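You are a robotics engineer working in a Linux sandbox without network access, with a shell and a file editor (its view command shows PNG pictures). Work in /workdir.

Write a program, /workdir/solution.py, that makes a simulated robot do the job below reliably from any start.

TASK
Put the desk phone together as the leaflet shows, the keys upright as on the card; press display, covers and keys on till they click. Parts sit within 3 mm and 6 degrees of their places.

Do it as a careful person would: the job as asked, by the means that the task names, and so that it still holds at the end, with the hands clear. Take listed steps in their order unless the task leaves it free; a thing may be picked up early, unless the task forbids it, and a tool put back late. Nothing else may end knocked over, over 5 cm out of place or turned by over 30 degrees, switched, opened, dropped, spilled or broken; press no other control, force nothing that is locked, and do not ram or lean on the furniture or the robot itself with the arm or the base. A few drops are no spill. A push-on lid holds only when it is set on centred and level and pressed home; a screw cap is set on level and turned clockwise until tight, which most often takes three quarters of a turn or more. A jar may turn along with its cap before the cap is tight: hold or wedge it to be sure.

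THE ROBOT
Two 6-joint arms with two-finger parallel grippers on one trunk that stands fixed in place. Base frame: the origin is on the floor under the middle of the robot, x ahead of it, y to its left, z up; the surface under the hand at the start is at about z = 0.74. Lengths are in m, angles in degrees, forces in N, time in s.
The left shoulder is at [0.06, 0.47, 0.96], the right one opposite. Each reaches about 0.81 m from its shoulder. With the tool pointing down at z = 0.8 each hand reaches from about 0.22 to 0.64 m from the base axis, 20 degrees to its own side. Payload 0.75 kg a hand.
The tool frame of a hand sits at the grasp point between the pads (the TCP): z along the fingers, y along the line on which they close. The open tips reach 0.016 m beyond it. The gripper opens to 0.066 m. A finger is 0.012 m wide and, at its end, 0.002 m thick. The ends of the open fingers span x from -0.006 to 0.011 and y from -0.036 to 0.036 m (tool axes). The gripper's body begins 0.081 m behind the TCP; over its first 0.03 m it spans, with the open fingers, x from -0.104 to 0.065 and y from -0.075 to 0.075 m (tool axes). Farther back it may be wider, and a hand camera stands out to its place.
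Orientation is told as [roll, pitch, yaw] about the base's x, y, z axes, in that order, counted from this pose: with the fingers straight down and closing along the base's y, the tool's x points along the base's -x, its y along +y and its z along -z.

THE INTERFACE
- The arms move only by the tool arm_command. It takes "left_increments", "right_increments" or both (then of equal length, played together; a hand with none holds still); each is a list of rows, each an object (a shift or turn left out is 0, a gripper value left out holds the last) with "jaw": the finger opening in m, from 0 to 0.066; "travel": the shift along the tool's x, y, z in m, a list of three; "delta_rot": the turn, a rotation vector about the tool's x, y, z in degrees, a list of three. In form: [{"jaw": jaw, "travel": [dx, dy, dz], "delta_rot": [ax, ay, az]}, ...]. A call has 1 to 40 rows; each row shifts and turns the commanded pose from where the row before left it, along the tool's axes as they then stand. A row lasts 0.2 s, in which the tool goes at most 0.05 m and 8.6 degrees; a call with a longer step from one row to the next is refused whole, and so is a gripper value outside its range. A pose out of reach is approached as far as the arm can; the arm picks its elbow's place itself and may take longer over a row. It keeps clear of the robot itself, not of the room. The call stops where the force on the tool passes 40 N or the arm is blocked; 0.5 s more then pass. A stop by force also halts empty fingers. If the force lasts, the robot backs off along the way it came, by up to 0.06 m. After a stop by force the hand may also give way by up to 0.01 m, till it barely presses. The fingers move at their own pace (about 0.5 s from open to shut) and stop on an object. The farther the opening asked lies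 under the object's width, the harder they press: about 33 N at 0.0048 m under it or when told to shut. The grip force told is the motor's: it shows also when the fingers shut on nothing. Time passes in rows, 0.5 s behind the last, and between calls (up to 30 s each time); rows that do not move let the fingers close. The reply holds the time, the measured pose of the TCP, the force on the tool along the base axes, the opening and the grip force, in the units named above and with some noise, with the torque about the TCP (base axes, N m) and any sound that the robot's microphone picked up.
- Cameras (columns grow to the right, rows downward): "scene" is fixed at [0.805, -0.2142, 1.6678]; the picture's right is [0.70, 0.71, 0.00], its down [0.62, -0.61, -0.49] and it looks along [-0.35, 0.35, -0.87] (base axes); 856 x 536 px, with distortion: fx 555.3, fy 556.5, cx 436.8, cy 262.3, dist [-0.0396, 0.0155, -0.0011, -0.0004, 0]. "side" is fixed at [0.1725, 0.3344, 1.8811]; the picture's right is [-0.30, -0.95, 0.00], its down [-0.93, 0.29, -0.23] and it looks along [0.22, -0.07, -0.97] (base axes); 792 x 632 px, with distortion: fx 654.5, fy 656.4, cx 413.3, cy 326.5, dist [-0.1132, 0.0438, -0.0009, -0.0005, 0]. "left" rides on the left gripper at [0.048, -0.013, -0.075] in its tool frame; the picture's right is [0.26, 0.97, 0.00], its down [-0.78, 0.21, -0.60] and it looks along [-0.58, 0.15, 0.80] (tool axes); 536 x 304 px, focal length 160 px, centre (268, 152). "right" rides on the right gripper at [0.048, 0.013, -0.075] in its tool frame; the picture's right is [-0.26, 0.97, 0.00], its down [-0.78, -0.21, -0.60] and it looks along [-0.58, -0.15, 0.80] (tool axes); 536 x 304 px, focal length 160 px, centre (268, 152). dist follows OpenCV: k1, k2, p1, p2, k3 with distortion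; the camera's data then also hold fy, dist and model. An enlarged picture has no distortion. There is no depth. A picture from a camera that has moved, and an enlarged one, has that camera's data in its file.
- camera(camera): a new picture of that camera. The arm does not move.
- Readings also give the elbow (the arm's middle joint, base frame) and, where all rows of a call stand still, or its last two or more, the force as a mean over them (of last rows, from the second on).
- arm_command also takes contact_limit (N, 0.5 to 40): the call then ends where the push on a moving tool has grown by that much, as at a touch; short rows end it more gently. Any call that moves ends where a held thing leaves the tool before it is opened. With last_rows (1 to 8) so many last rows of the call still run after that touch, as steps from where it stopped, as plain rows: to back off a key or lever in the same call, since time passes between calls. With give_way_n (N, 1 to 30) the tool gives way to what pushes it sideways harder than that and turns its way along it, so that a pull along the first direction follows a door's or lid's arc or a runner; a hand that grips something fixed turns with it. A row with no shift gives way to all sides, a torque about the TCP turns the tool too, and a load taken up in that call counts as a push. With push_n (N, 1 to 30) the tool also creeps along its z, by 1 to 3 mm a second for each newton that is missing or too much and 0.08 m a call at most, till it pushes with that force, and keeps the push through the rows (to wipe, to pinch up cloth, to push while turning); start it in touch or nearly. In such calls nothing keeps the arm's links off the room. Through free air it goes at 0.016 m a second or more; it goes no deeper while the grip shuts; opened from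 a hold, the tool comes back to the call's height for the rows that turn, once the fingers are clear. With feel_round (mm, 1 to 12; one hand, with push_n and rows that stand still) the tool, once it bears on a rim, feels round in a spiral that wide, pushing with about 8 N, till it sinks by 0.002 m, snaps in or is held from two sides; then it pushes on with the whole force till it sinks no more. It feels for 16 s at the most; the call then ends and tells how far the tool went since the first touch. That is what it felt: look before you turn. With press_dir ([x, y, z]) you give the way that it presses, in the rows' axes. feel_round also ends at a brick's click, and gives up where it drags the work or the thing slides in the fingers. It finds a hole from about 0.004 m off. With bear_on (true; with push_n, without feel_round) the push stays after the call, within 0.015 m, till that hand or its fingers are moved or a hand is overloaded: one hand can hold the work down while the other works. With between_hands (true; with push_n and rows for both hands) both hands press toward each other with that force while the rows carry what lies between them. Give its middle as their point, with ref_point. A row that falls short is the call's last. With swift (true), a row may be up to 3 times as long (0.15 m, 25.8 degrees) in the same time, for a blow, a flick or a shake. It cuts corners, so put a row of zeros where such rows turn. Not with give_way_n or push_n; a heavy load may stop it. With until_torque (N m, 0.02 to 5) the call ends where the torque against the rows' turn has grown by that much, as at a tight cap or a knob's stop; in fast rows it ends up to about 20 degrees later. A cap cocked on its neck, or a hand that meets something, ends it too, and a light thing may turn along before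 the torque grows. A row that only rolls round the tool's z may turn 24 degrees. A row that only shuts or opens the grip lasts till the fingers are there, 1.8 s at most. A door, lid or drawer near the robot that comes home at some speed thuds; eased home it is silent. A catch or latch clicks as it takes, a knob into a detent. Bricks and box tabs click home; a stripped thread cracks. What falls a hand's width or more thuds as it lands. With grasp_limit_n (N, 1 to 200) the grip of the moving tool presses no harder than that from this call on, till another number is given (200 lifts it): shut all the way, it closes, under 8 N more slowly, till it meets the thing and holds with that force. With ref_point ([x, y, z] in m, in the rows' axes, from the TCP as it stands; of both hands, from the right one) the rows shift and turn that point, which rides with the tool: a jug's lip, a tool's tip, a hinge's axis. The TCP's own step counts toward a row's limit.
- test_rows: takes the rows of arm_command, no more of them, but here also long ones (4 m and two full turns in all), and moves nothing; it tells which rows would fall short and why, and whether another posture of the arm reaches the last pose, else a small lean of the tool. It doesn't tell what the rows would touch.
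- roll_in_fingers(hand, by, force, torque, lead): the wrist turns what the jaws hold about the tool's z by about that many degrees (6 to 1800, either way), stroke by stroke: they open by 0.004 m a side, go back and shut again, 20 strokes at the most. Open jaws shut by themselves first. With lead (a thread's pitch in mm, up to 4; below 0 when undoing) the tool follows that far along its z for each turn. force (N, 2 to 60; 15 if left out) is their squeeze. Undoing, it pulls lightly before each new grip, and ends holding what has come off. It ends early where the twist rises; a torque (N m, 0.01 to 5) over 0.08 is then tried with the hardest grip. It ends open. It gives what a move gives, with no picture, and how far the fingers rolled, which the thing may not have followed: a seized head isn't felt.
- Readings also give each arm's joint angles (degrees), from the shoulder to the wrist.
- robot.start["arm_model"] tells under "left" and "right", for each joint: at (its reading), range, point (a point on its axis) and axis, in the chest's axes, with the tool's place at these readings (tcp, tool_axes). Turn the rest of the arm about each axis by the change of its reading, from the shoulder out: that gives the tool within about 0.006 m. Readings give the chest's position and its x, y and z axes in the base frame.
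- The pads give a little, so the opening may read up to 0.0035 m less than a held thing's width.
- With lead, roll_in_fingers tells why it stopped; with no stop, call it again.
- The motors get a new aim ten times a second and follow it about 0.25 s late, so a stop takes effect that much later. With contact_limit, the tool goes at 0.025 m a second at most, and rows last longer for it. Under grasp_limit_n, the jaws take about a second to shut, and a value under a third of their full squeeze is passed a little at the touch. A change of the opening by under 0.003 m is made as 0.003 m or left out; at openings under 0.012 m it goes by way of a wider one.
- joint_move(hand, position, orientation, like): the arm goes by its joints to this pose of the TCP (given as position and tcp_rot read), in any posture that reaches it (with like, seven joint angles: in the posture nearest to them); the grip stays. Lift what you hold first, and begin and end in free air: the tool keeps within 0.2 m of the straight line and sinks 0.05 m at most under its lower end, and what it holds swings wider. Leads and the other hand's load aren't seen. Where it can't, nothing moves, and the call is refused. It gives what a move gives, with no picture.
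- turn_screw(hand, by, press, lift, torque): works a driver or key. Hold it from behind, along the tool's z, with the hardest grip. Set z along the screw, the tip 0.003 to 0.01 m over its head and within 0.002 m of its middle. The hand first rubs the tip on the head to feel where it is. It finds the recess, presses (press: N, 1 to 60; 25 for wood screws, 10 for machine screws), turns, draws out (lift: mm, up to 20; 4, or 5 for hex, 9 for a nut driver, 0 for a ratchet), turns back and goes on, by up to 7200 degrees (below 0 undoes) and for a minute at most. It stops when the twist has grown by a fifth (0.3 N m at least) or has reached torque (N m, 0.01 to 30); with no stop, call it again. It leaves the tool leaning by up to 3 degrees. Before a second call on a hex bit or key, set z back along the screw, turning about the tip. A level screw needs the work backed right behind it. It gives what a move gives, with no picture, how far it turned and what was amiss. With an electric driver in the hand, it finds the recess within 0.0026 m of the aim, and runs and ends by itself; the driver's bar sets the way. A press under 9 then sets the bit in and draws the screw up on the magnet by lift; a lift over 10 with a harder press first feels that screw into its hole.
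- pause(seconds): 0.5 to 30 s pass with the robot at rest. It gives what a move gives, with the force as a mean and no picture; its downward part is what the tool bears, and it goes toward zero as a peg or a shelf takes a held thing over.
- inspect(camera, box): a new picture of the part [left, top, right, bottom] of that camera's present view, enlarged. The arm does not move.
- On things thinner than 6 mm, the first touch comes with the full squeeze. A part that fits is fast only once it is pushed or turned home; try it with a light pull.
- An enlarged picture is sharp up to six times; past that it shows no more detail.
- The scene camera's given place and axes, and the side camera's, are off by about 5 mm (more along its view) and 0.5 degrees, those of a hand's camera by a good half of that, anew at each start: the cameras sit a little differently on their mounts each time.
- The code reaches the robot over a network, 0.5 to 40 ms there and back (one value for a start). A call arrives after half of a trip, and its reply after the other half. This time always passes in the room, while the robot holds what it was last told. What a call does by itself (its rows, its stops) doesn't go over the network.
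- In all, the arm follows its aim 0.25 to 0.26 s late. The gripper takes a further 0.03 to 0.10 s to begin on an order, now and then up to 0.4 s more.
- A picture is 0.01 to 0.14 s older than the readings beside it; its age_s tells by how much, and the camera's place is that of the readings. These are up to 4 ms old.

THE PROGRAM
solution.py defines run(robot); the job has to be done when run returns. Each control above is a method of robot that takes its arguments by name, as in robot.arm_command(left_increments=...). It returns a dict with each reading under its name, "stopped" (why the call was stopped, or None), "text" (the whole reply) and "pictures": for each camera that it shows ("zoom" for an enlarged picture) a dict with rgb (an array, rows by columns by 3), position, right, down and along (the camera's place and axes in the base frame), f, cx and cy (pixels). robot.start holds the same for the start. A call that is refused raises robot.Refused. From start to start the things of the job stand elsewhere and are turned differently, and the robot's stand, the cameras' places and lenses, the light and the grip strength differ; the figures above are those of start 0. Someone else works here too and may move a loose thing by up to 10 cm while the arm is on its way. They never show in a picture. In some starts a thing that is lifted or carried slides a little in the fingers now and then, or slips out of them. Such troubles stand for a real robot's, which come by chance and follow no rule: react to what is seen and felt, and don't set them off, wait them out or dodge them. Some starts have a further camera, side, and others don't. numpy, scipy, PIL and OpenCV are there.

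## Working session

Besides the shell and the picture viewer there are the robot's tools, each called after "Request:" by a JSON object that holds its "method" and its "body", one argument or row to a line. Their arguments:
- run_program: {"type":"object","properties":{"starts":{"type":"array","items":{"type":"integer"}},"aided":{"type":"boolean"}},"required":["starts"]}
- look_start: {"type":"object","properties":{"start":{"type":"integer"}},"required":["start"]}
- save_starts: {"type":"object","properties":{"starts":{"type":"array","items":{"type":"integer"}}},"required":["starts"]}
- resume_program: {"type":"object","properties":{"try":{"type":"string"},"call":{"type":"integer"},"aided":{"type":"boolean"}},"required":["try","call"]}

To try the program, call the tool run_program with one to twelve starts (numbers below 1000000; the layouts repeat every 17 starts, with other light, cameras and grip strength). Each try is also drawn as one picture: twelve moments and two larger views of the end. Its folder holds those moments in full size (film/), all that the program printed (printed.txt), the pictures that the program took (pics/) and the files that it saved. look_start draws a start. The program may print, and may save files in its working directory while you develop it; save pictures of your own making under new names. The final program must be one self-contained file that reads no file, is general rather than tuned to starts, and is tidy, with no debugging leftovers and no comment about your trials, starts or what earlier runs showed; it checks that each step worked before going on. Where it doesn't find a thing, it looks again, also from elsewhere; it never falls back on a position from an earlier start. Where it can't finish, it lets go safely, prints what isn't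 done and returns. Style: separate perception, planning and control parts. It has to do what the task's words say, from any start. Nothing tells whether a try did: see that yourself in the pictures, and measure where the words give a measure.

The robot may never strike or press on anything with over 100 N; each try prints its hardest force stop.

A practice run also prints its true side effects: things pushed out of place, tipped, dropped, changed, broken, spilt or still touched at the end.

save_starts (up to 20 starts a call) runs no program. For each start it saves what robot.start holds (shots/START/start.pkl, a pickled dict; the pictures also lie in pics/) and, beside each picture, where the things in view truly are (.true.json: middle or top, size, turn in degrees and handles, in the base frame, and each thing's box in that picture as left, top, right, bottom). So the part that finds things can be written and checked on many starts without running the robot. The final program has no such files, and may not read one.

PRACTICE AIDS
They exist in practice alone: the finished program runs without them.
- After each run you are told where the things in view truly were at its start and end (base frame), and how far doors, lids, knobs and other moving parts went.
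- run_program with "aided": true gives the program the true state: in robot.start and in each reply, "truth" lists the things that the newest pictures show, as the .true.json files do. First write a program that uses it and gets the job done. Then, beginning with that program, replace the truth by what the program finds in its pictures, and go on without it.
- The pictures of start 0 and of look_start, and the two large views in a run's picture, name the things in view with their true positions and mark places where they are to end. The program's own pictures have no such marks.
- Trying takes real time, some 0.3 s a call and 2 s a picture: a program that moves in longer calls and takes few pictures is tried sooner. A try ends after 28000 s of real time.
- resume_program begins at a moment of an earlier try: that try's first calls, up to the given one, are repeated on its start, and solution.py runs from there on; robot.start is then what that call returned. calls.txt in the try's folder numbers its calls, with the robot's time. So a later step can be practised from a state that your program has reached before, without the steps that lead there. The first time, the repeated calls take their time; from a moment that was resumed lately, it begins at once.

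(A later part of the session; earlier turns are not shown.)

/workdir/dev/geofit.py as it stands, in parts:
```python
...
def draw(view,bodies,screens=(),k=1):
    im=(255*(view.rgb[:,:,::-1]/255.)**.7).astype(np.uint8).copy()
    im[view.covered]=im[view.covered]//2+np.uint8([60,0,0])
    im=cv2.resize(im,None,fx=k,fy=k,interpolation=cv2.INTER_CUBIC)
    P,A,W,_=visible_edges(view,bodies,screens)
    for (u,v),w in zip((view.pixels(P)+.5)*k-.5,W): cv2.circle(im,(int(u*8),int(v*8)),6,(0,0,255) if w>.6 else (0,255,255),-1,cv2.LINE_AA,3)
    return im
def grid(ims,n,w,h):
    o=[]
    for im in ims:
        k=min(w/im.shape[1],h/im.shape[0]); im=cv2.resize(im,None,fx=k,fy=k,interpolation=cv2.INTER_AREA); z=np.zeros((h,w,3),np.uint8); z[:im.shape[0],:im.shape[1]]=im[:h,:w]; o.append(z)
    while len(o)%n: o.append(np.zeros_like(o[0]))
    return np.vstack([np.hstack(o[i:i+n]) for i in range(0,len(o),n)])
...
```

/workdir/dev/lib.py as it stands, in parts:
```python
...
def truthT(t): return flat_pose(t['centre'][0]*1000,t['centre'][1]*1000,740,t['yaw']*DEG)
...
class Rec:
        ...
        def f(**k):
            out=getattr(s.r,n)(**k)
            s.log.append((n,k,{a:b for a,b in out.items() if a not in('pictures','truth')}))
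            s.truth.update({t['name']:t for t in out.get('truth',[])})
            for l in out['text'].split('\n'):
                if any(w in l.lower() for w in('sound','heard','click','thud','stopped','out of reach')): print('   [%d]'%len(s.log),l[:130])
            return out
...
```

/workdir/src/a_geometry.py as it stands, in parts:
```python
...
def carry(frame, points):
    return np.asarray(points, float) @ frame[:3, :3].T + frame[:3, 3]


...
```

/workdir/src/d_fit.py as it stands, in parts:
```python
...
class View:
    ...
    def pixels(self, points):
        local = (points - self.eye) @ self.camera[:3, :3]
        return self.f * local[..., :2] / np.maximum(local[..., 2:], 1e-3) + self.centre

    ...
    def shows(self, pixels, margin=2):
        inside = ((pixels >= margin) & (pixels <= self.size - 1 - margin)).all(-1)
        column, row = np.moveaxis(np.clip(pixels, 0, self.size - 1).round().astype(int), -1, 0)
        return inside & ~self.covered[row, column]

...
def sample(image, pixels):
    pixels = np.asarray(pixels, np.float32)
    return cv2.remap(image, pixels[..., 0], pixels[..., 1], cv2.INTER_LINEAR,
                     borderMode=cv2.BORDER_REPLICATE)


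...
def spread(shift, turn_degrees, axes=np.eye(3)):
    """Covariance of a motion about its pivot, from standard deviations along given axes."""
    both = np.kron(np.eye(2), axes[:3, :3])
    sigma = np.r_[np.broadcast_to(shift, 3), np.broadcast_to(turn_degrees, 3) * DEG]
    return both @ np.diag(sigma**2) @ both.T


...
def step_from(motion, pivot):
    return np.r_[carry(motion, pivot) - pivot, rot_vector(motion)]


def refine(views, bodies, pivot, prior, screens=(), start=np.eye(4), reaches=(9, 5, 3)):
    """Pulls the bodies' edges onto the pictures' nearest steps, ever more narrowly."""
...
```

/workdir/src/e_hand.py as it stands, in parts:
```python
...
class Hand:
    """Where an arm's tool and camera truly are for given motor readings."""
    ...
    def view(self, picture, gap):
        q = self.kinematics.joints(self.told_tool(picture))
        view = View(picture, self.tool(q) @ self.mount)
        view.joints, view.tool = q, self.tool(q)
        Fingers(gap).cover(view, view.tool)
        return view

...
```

View /workdir/view/t.jpg

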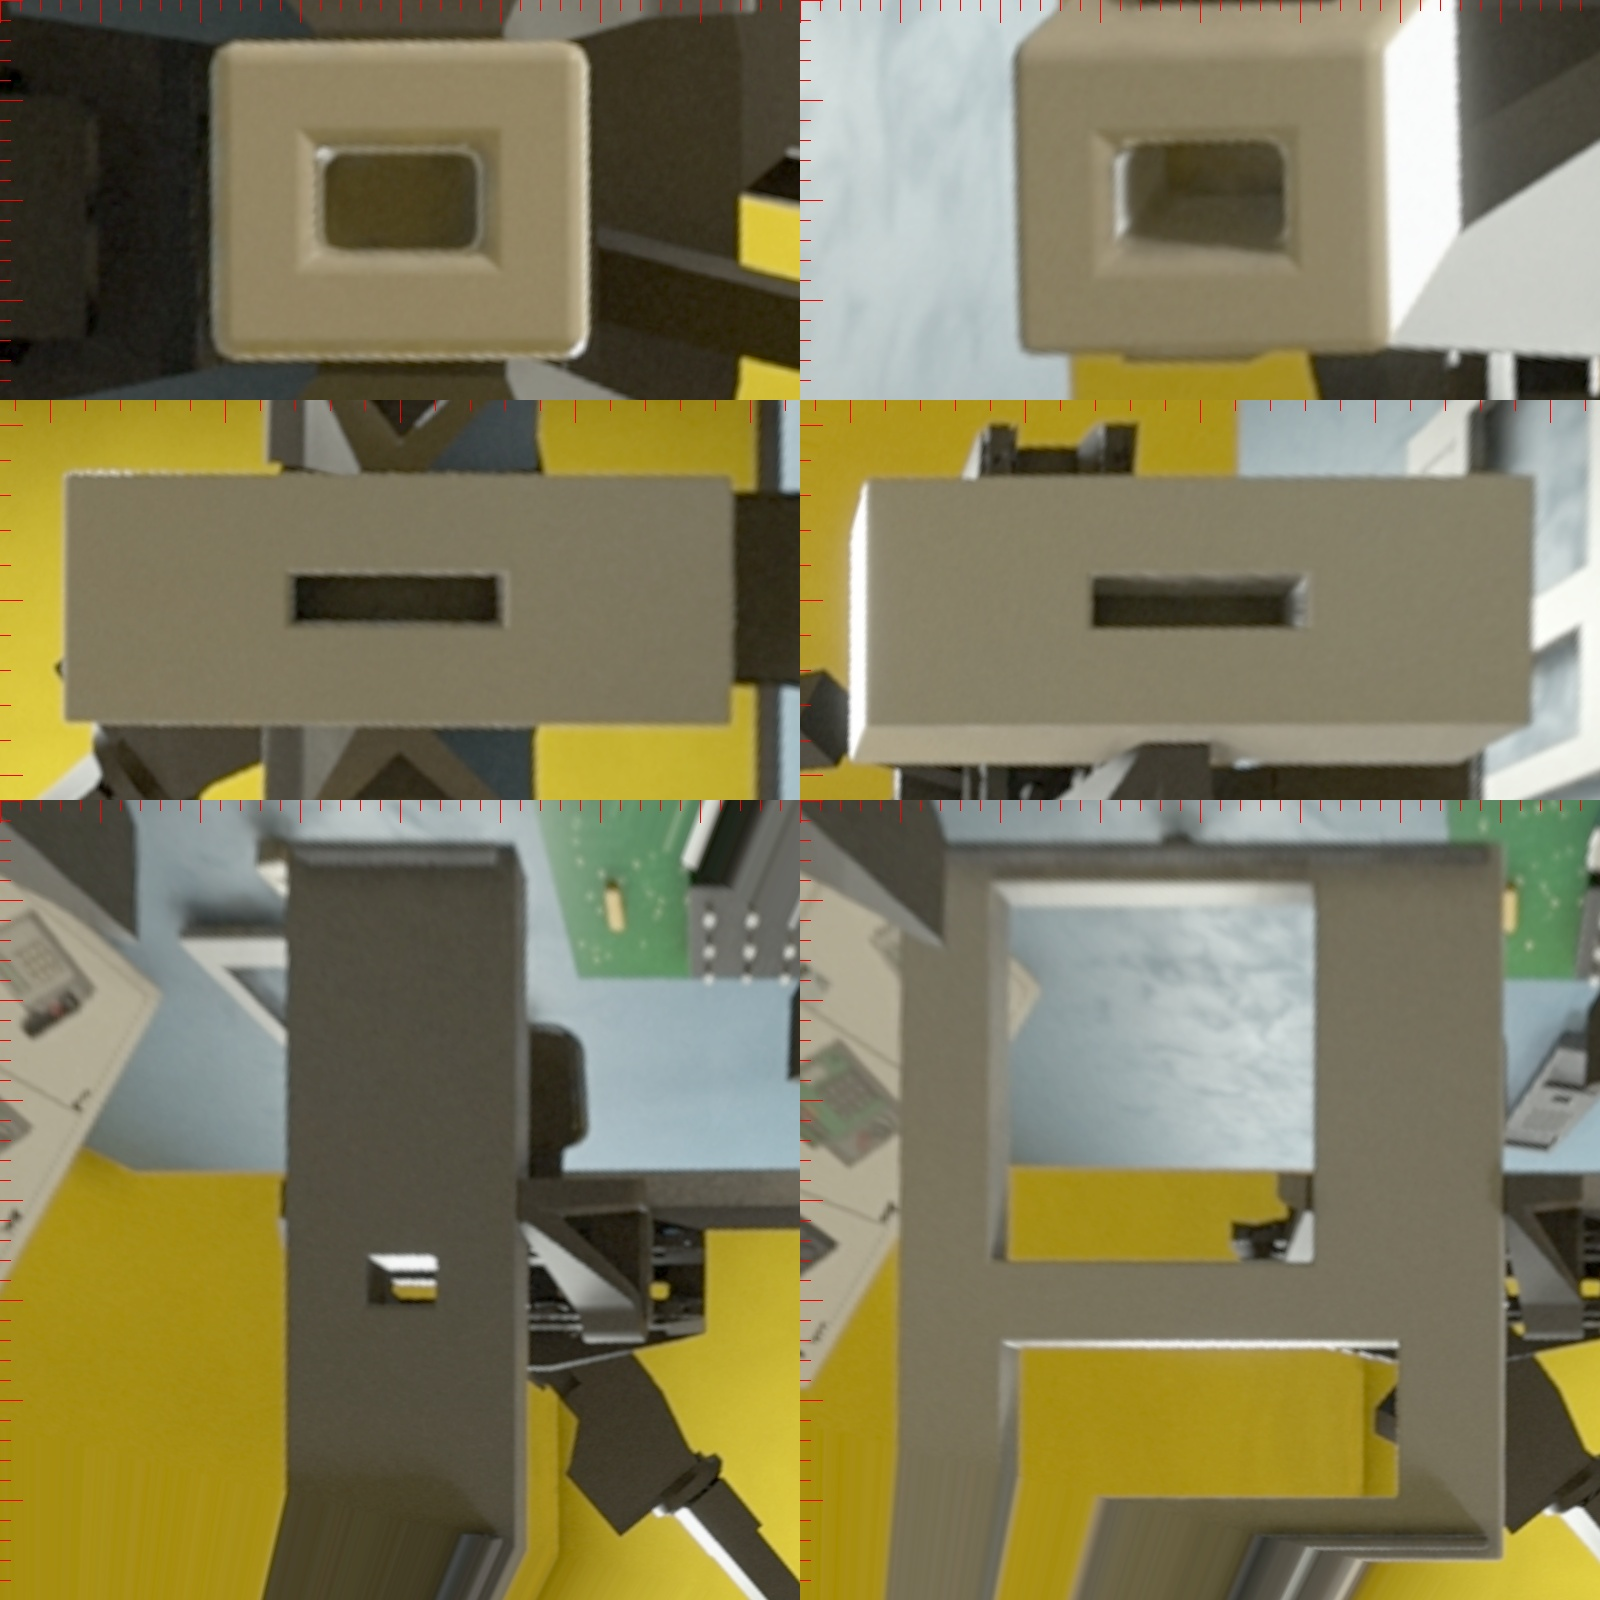

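```bash
cd /workdir; cat > dev/tubv.py <<'E'
from lib import *
CAL={13:[0.04,-0.02,-0.09,-0.01,-0.25,-1.57,-0.13,0.04,-1.14],2:[0.83,0.25,-0.19,-2.66,1.16,6.08,1.56,1.53,0.78],8:[-0.73,0.25,-0.49,2.11,1.5,-0.64,1.51,-0.5,-1.1],4:[0.61,0.22,-0.46,-1.53,0.28,-0.64,-2.07,-0.35,-0.97]}
MT=pickle.load(open('dev/mounts.pkl','rb'))
def views005(name,cams=('left','leftz')):
    out=[]
    for s,c in CAL.items():
        h=Hand('left'); h.errors=np.array(c)*np.r_[[DEG]*6,1,1,1]; h.mount=MT[s,'left']
        for x in pickle.load(open(f'runs/005_start{s}/shots.pkl','rb')):
            if name in x[0] and x[1] in cams: out.append((s,h.view(x[3],66),truthT(x[4])))
    return out
if __name__=='__main__':
    V=views005('phone tub'); ims=[]
    for i in (0,2,5,8):
        s,v,T=V[i]; f=refine([v],[(TUB,T)],T[:3,3],spread((2,2,.3),(.1,.1,1))); print(step_from(f.motion,T[:3,3]))
        im=draw(v,[(TUB,f.motion@T)],k=3); raw=cv2.resize((255*(v.rgb[:,:,::-1]/255.)**.7).astype(np.uint8),None,fx=3,fy=3,interpolation=cv2.INTER_CUBIC)
        ims+=[im[:560,400:1200]] if v.f<200 else [cv2.resize(im,(800,454))]
    cv2.imwrite('view/t.jpg',grid(ims,2,800,560),[1,93])
E
python3 dev/tubv.py
```

```text
[ 2.75 -0.15 -0.39  0.   -0.   -0.01]
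[ 1.92 -0.   -0.37 -0.    0.    0.  ]
[ 1.56 -0.34 -0.72 -0.    0.   -0.01]
[ 2.03  0.81 -0.57  0.   -0.    0.01]
```

View /workdir/view/t.jpg

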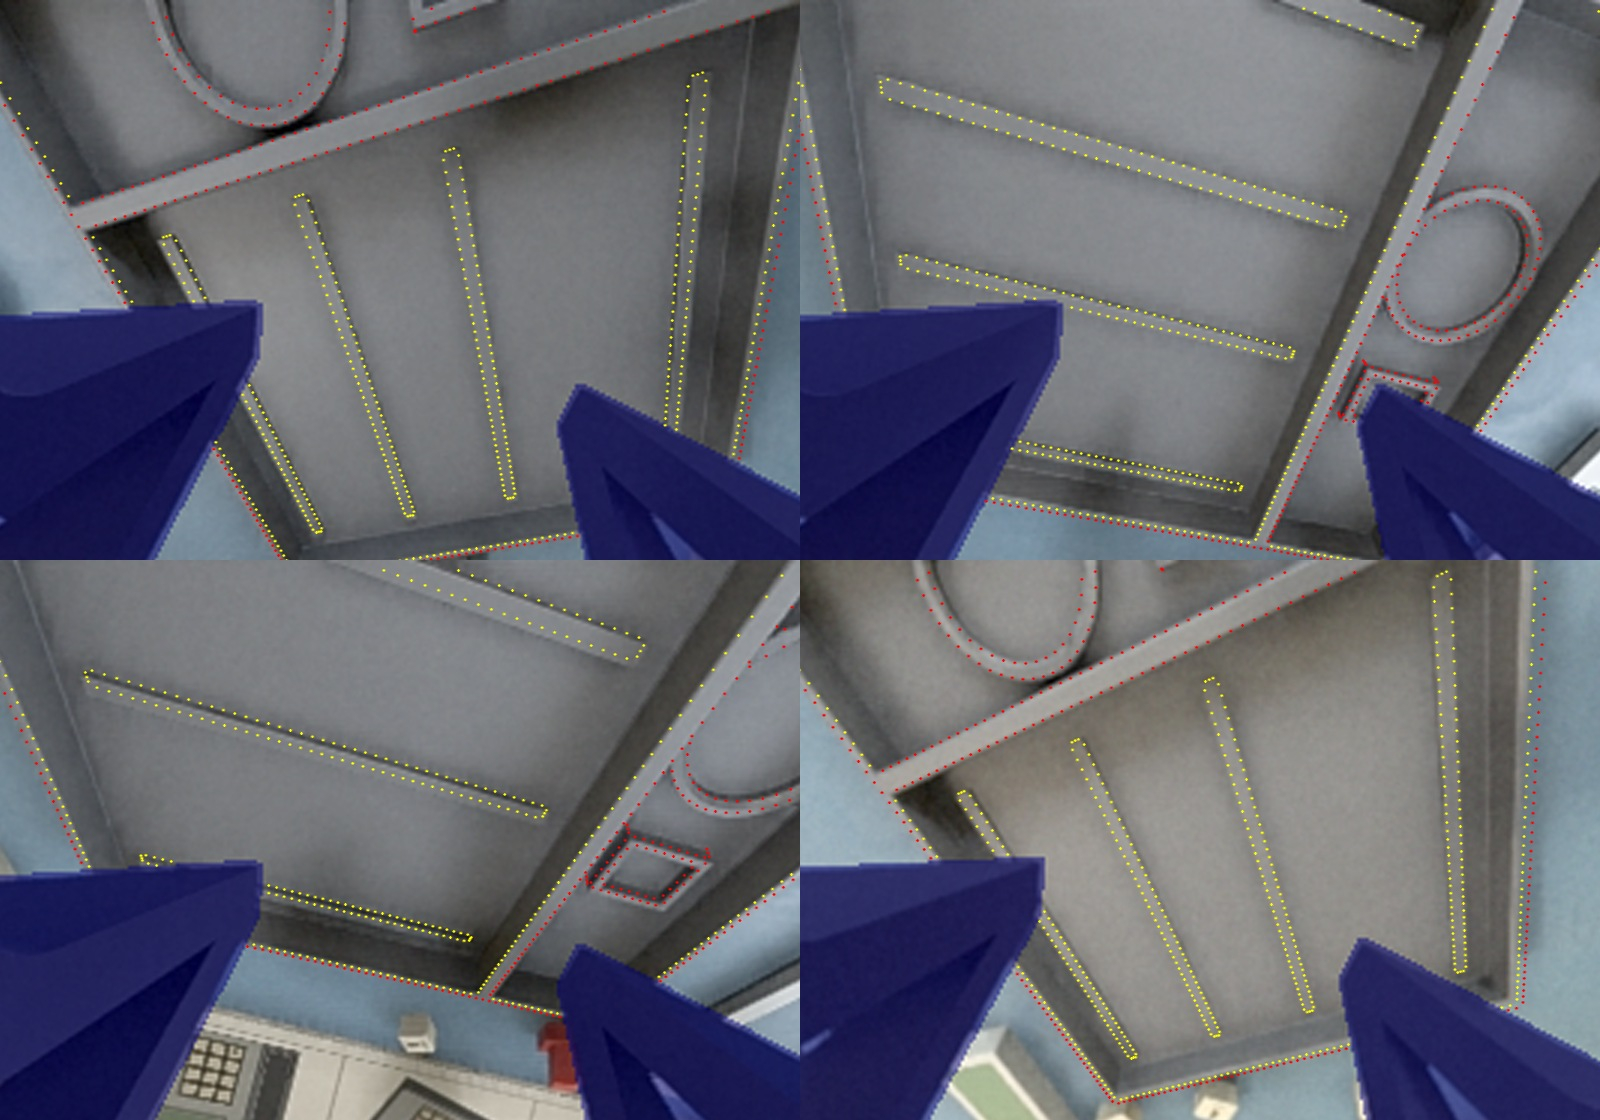

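```bash
cd /workdir; cat > dev/tubr.py <<'E'
from tubv import *
V=views005('phone tub'); k=3.6
g=np.stack(np.meshgrid((np.arange(800)-400)/k,-(np.arange(700)-350)/k),-1); ims=[]
for s0,z in((13,24),(13,7),(4,24),(4,7)):
    acc=0;w=0
    for s,v,T in V:
        if s!=s0: continue
        px=v.pixels(carry(T,np.concatenate([g,g[...,:1]*0+z],-1))); m=v.shows(px)[...,None]*1.
        acc=acc+sample(v.rgb,px)*m; w=w+m
    im=np.clip((acc/(w+1e-9)-40)*2,0,255).astype(np.uint8)[:,:,::-1].copy()
    for a in range(-110,111,10):
        for b in range(-90,91,10): cv2.circle(im,(int(round(400+a*k)),int(round(350-b*k))),1 if a and b else 2,(0,0,255),-1)
    ims.append(im)
cv2.imwrite('view/t.jpg',grid(ims,2,800,700),[1,93])
E
python3 dev/tubr.py
```

```text
(no output)
```

View /workdir/view/t.jpg

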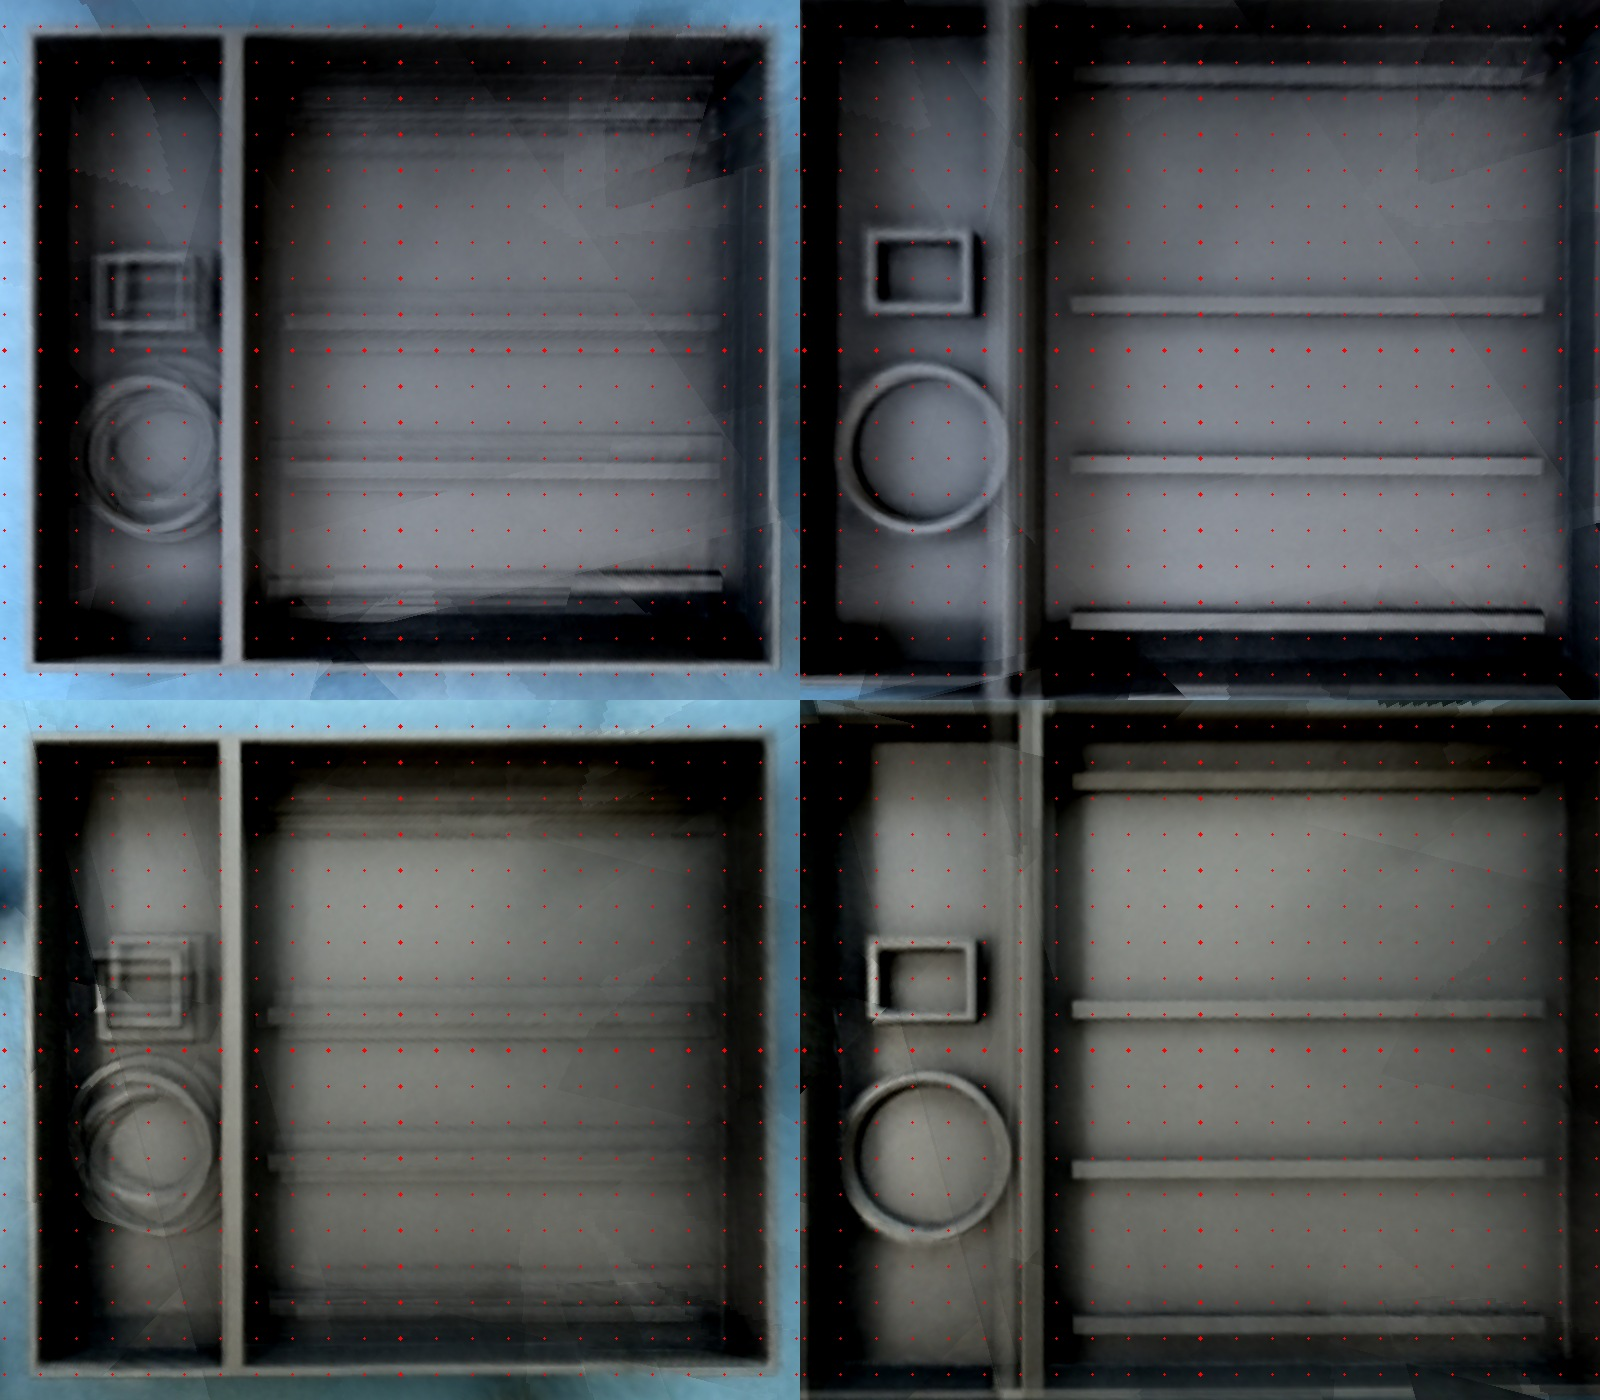

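```bash
cd /workdir; ls; ls src dev runs; wc -l src/*.py dev/lib.py; cat src/a_geometry.py src/b_shapes.py src/c_parts.py
```

```text
dev
pics
runs
shots
solution.py
src
start0
view
dev:
__pycache__
basic.py
common.py
ctl.py
dims.pkl
drift.py
err1.pkl
err1.py
err2.py
f2.py
f3.py
f4.py
fing.py
geofit.py
lag.py
lag2.py
lag3.py
lib.py
list2.py
list_starts.py
m2.py
m3.py
m4.py
m5.py
m6.py
mont.py
mosaic.py
mounts.pkl
pp.py
reach.py
rect.py
starts.txt
tubr.py
tubv.py
u.py

runs:
002_start13
003_start13
004_start13
004_start15
004_start2
004_start8
005_start13
005_start2
005_start4
005_start8
006_start13
006_start2
007_start13
007_start2
008_start13
008_start2
008_start8
009_start0
009_start13

src:
a_geometry.py
b_shapes.py
c_parts.py
d_fit.py
e_hand.py
g_control.py
  130 src/a_geometry.py
  145 src/b_shapes.py
   42 src/c_parts.py
  238 src/d_fit.py
  122 src/e_hand.py
  177 src/g_control.py
   70 dev/lib.py
  924 total
"""Assembles the desk phone: board, plunger, speaker, display, covers, keys and handset.

Lengths are in millimetres, angles in radians unless a name says degrees; poses are 4 x 4
matrices. The file has five parts: geometry, part models, perception, control, planning.
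"""
import itertools
from dataclasses import dataclass, field

import cv2
import numpy as np
from scipy.optimize import least_squares, linear_sum_assignment
from scipy.spatial.transform import Rotation

# ======================================================================================
# Geometry
# ======================================================================================

DEG = np.pi / 180
UP = np.array([0.0, 0.0, 1.0])
FINGERS_DOWN = np.diag([-1.0, 1.0, -1.0])


def rot(vector):
    return cv2.Rodrigues(np.asarray(vector, float))[0]


def rot_vector(matrix):
    return Rotation.from_matrix(matrix[:3, :3]).as_rotvec()


def rot_y(angle):
    c, s = np.cos(angle), np.sin(angle)
    return np.array([[c, 0, s], [0, 1, 0], [-s, 0, c]])


def rot_z(angle):
    c, s = np.cos(angle), np.sin(angle)
    return np.array([[c, -s, 0], [s, c, 0], [0, 0, 1]])


def pose(place=(0, 0, 0), turn=None):
    result = np.eye(4)
    result[:3, 3] = place
    if turn is not None:
        result[:3, :3] = turn
    return result


def flat_pose(x, y, z, yaw):
    return pose((x, y, z), rot_z(yaw))


def inverse(frame):
    return pose(-frame[:3, 3] @ frame[:3, :3], frame[:3, :3].T)


def carry(frame, points):
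    return np.asarray(points, float) @ frame[:3, :3].T + frame[:3, 3]


def shifted(frame, offset):
    return pose(frame[:3, 3] + offset, frame[:3, :3])


def turned_about(point, vector):
    turn = rot(vector)
    return pose(point - turn @ point, turn)


def yaw_of(frame):
    return np.arctan2(frame[1, 0] - frame[0, 1], frame[0, 0] + frame[1, 1])


def tilt_of(frame):
    return np.arccos(np.clip(frame[2, 2], -1, 1))


def wrap(angle):
    return (angle + np.pi) % (2 * np.pi) - np.pi


def norm(vector):
    return np.linalg.norm(vector, axis=-1)


def unit(vector):
    return vector / np.maximum(norm(vector), 1e-9)[..., None]


def gap_between(a, b):
    """Distance and angle from one pose to another."""
    return norm(a[:3, 3] - b[:3, 3]), norm(rot_vector(a[:3, :3].T @ b[:3, :3]))


class Kinematics:
    """One arm: waist, shoulder, elbow and a wrist whose three axes meet."""

    UPPER, FORE, HAND = 305.9, 300.0, 199.7
    LOWEST = np.array([-175, -92.7, -9.3, -175, -105, -175]) * DEG
    HIGHEST = np.array([175, 81.3, 166.7, 175, 126, 175]) * DEG

    def __init__(self, shoulder):
        self.shoulder = np.asarray(shoulder, float)

    def tool(self, q):
        upper = rot_z(q[0]) @ rot_y(q[1])
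        fore = upper @ rot_y(q[2])
        hand = fore @ rot_z(q[3]) @ rot_y(q[4]) @ rot_z(q[5])
        reach = self.UPPER * upper[:, 2] + self.FORE * fore[:, 2] + self.HAND * hand[:, 2]
        return pose(self.shoulder + reach, hand)

    def joints(self, tool):
        """Joint angles with the elbow up; beyond reach, those of the stretched arm."""
        x, y, z = tool[:3, 3] - self.HAND * tool[:3, 2] - self.shoulder
        span = np.sqrt(x * x + y * y + z * z)
        slope = np.arctan2(np.hypot(x, y), z)

        def corner(near, far):
            return np.arccos(np.clip((near**2 + span**2 - far**2) / (2 * near * span), -1, 1))

        waist = np.arctan2(y, x)
        upper = slope - corner(self.UPPER, self.FORE)
        fore = slope + corner(self.FORE, self.UPPER)
        w = (rot_z(waist) @ rot_y(fore)).T @ tool[:3, :3]
        return np.array([waist, upper, fore - upper, np.arctan2(w[1, 2], w[0, 2]),
                         np.arccos(np.clip(w[2, 2], -1, 1)), np.arctan2(w[2, 1], -w[2, 0])])

    def room(self, q):
        """How far the joints are from their ends, a straight elbow and a straight wrist."""
        return min((q - self.LOWEST).min(), (self.HIGHEST - q).min(), q[2] - 14 * DEG, q[4] - 10 * DEG)


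# ======================================================================================
# Part models: solids for what hides what, edges for what a picture shows
# ======================================================================================

@dataclass
class Solid:
    """A box or an upright cylinder with softened edges; hollows are cut out of it."""
    low: np.ndarray
    high: np.ndarray
    soft: float = 0.0
    circular: bool = False
    hollows: tuple = ()
    foot: float = 1.0  # how much its lowest edges count in a fit
    weight: float = 1.0

    def crossing(self, origin, rays):
        """Where each ray enters and leaves the outer body, as shares of its length."""
        rays = np.where(np.abs(rays) < 1e-9, 1e-9, rays)
        a, b = (self.low - origin) / rays, (self.high - origin) / rays
        enter, leave = np.minimum(a, b).max(1), np.maximum(a, b).min(1)
        if self.circular:
            offset = origin[..., :2] - (self.low + self.high)[:2] / 2
            radius = (self.high[0] - self.low[0]) / 2
            square = (rays[:, :2] ** 2).sum(1)
            middle = -(rays[:, :2] * offset).sum(1) / square
            spread = middle**2 - ((offset**2).sum(-1) - radius**2) / square
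            half = np.where(spread > 0, np.sqrt(np.abs(spread)), -1.0)
            enter, leave = np.maximum(enter, middle - half), np.minimum(leave, middle + half)
        return enter, leave

    def hides(self, eye, points):
        rays = points - eye
        enter, leave = self.crossing(eye, rays)
        enter, leave = np.maximum(enter, 0), np.minimum(leave, 1)
        hidden = enter < leave
        for hollow in self.hollows:
            a, b = hollow.crossing(eye, rays)
            hidden &= (a > enter + 1e-6) | (b < leave - 1e-6)
        return hidden


def box(size, z, at=(0, 0), **more):
    half = np.array(size) / 2
    return Solid(np.append(np.subtract(at, half), z[0]), np.append(np.add(at, half), z[1]), **more)


def cylinder(diameter, z, at=(0, 0), **more):
    return box((diameter, diameter), z, at, circular=True, **more)


def outline(solid, spacing):
    """Points round a solid's plan, with their outward normals and the side they lie on."""
    middle, half = (solid.low + solid.high)[:2] / 2, (solid.high - solid.low)[:2] / 2
    if solid.circular:
        angle = np.linspace(0, 2 * np.pi, int(round(2 * np.pi * half[0] / spacing / 4)) * 4, False)
        normals = np.c_[np.cos(angle), np.sin(angle)]
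        return middle + half[0] * normals, normals
    points, normals = [], []
    for axis, sign in itertools.product((0, 1), (-1, 1)):
        length = max(half[1 - axis] - solid.soft - 0.4, 0.3)
        share = spread_over(2 * length, spacing)
        normal = np.zeros((len(share), 2))
        normal[:, axis] = sign
        point = middle + normal * half
        point[:, 1 - axis] += length * (2 * share - 1)
        points.append(point)
        normals.append(normal)
    return np.vstack(points), np.vstack(normals)


def spread_over(length, spacing):
    count = max(int(round(length / spacing)), 3)
    return (np.arange(count) + 0.5) / count


class Shape:
    """A part: its solids, and samples of its edges and of the outlines printed on it.

    Each sample has a place, the normals of the two faces that meet there, the radius they
    are softened by, and a weight. A print has the same normal twice.
    """

    def __init__(self, solids, prints=(), spacing=2.5):
        self.solids = solids
        rows = []

        def add(points, along, first, second, soft, weight):
            columns = [np.broadcast_to(v, points.shape) for v in (points, along, first, second)]
            if weight > 0:
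                rows.append(np.c_[(*columns, np.full((len(points), 2), (soft, weight)))])

        def ring(solid, z, facing, outward, soft, weight):
            points, normals = outline(solid, spacing)
            points, normals = np.c_[points, np.full(len(points), z)], np.c_[normals, 0 * points[:, 0]]
            second = outward * normals if outward else facing * UP
            add(points, np.cross(normals, UP), facing * UP, second, soft, weight)

        for solid in solids:
            (x0, y0, z0), (x1, y1, z1) = solid.low, solid.high
            ring(solid, z1, 1, 1, solid.soft, solid.weight)
            ring(solid, z0, -1, 1, solid.soft, solid.weight * solid.foot)
            clear = z1 - z0 - 2 * solid.soft - 0.8
            if not solid.circular and clear > 2:
                heights = z0 + solid.soft + 0.4 + clear * spread_over(clear, spacing)
                for (x, nx), (y, ny) in itertools.product(((x0, -1), (x1, 1)), ((y0, -1), (y1, 1))):
                    points = np.c_[np.full((len(heights), 2), (x, y)), heights]
                    add(points, UP, (nx, 0, 0), (0, ny, 0), solid.soft, solid.weight)
            for hollow in solid.hollows:
                weight = solid.weight * hollow.weight
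                ring(hollow, z1, 1, -1, hollow.soft, weight)
                if hollow.low[2] <= z0:
                    ring(hollow, z0, -1, -1, hollow.soft, weight * hollow.foot)
        for mark in prints:
            ring(mark, mark.high[2], 1, 0, 0.0, mark.weight)
        table = np.vstack(rows)
        self.points, self.along, self.first, self.second = (table[:, i:i + 3] for i in (0, 3, 6, 9))
        self.soft, self.weight = table[:, 12], table[:, 13]
        self.low = np.min([s.low for s in solids], 0)
        self.high = np.max([s.high for s in solids], 0)
        self.middle = (self.low + self.high) / 2
        self.corners = np.array(list(itertools.product(*zip(self.low, self.high))))

    def hides(self, eye, points):
        hidden = np.zeros(len(points), bool)
        for solid in self.solids:
            hidden |= solid.hides(eye, points)
        return hidden

    def edges_from(self, eye):
        """Where each edge sample appears from an eye, a point just off it, and its weight.

        A softened edge shows where the sight line grazes it, or midway if both faces show.
        """
        sight = unit(eye - self.points)
        a, b = (sight * self.first).sum(1), (sight * self.second).sum(1)
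        ridge = self.first + self.second
        grazed = unit(np.cross(self.along, sight))
        grazed *= np.sign((grazed * ridge).sum(1))[:, None]
        both = np.minimum(a, b) > 0.02
        normal = np.where(both[:, None], unit(ridge), grazed)
        points = self.points + self.soft[:, None] * (normal - ridge)
        weight = self.weight * (np.maximum(a, b) > 0.08) * np.where(both & (self.soft > 0), 0.35, 1)
        return points, self.points + 0.15 * ridge, weight


def stem_place(column, row):
    """Middle of a key stem on the board; row 0 lies next to the display."""
    return np.array([-12 + 26.0 * (column - 1), -32 + 23.0 * (1.5 - row)])


TUB = Shape([
    box((210, 180), (2.4, 24), soft=0.4, foot=0.5, hollows=(
        box((52.6, 175.2), (4, 25), (-76.3, 0), soft=0.4),
        box((147, 175.2), (4, 25), (29.1, 0), soft=0.4))),
    *[box((130, 4.2), (4, 6.6), (29.1, y), foot=0, weight=0.6) for y in (73.7, 10.4, -33.8, -77.1)],
    cylinder(46.2, (4, 10), (-76.1, -30), foot=0, hollows=(cylinder(39, (0, 20), (-76.1, -30), foot=0),)),
    box((28.3, 22.3), (4, 10), (-76.1, 18.3), foot=0, hollows=(box((23.2, 17.2), (0, 20), (-76.1, 18.3), foot=0),)),
], spacing=3)
BOARD = Shape([
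    box((145, 173), (0, 1.6), foot=0.3),
    box((77, 91), (1.6, 14.1), (-12, -32), soft=0.3, foot=0),
    *[box((8, 5), (14.1, 22.6), stem_place(c, r), soft=1, foot=0) for c in range(3) for r in range(4)],
    box((30, 7), (1.6, 8.4), (0, 55), soft=1, foot=0),
    box((22, 50), (1.6, 13.4), (52, -10), soft=0.4, foot=0),
    box((14, 14), (1.6, 3.4), (52, -58), foot=0),
], spacing=3)
KEYPAD_COVER = Shape([
    box((152, 180), (5, 13), soft=0.8, foot=0.5, hollows=(
        box((99.1, 39.1), (0, 14), (0, 55), soft=0.8),
        box((80.4, 94), (0, 14), (-12.1, -31.9), soft=0.8)))], spacing=3)
CRADLE_COVER = Shape([
    box((58, 180), (5, 18), soft=1.2, foot=0.5, hollows=(
        box((47.4, 49.6), (9, 19), (0, 58.1), soft=1.2),
        box((47.4, 37.5), (9, 19), (0, -64), soft=1.2),
        box((17, 11.8), (0, 19), (0, 20), soft=1.2)))],
    [box((35.6, 2.2), (0, 18), (0, -2.35 - 5 * i), weight=0.3) for i in range(8)])
DISPLAY = Shape([box((96, 36), (0, 20), soft=1, foot=0.5)], [box((86, 27), (0, 20.2))], 2)
PLUNGER = Shape([box((22, 16), (0, 12), soft=1, foot=0.5),
                 box((14, 9), (12, 35), soft=1.4, foot=0)], spacing=1.2)
SPEAKER = Shape([cylinder(38, (0, 17), soft=1.4, foot=0.5)],
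                [cylinder(32.8, (0, 17.2)), cylinder(10.5, (0, 17.2), weight=0.5)], 1.5)
KEY = Shape([box((19, 16), (0, 15), soft=1, foot=0.5)], spacing=0.9)
HANDSET = Shape([box((46, 47), (0, 25.5), (0, 58.5), soft=4, foot=0.5),
                 box((46, 36), (0, 25.5), (0, -64), soft=4, foot=0.5),
                 box((36, 157), (19, 35), soft=3.5, foot=0.5)])
```

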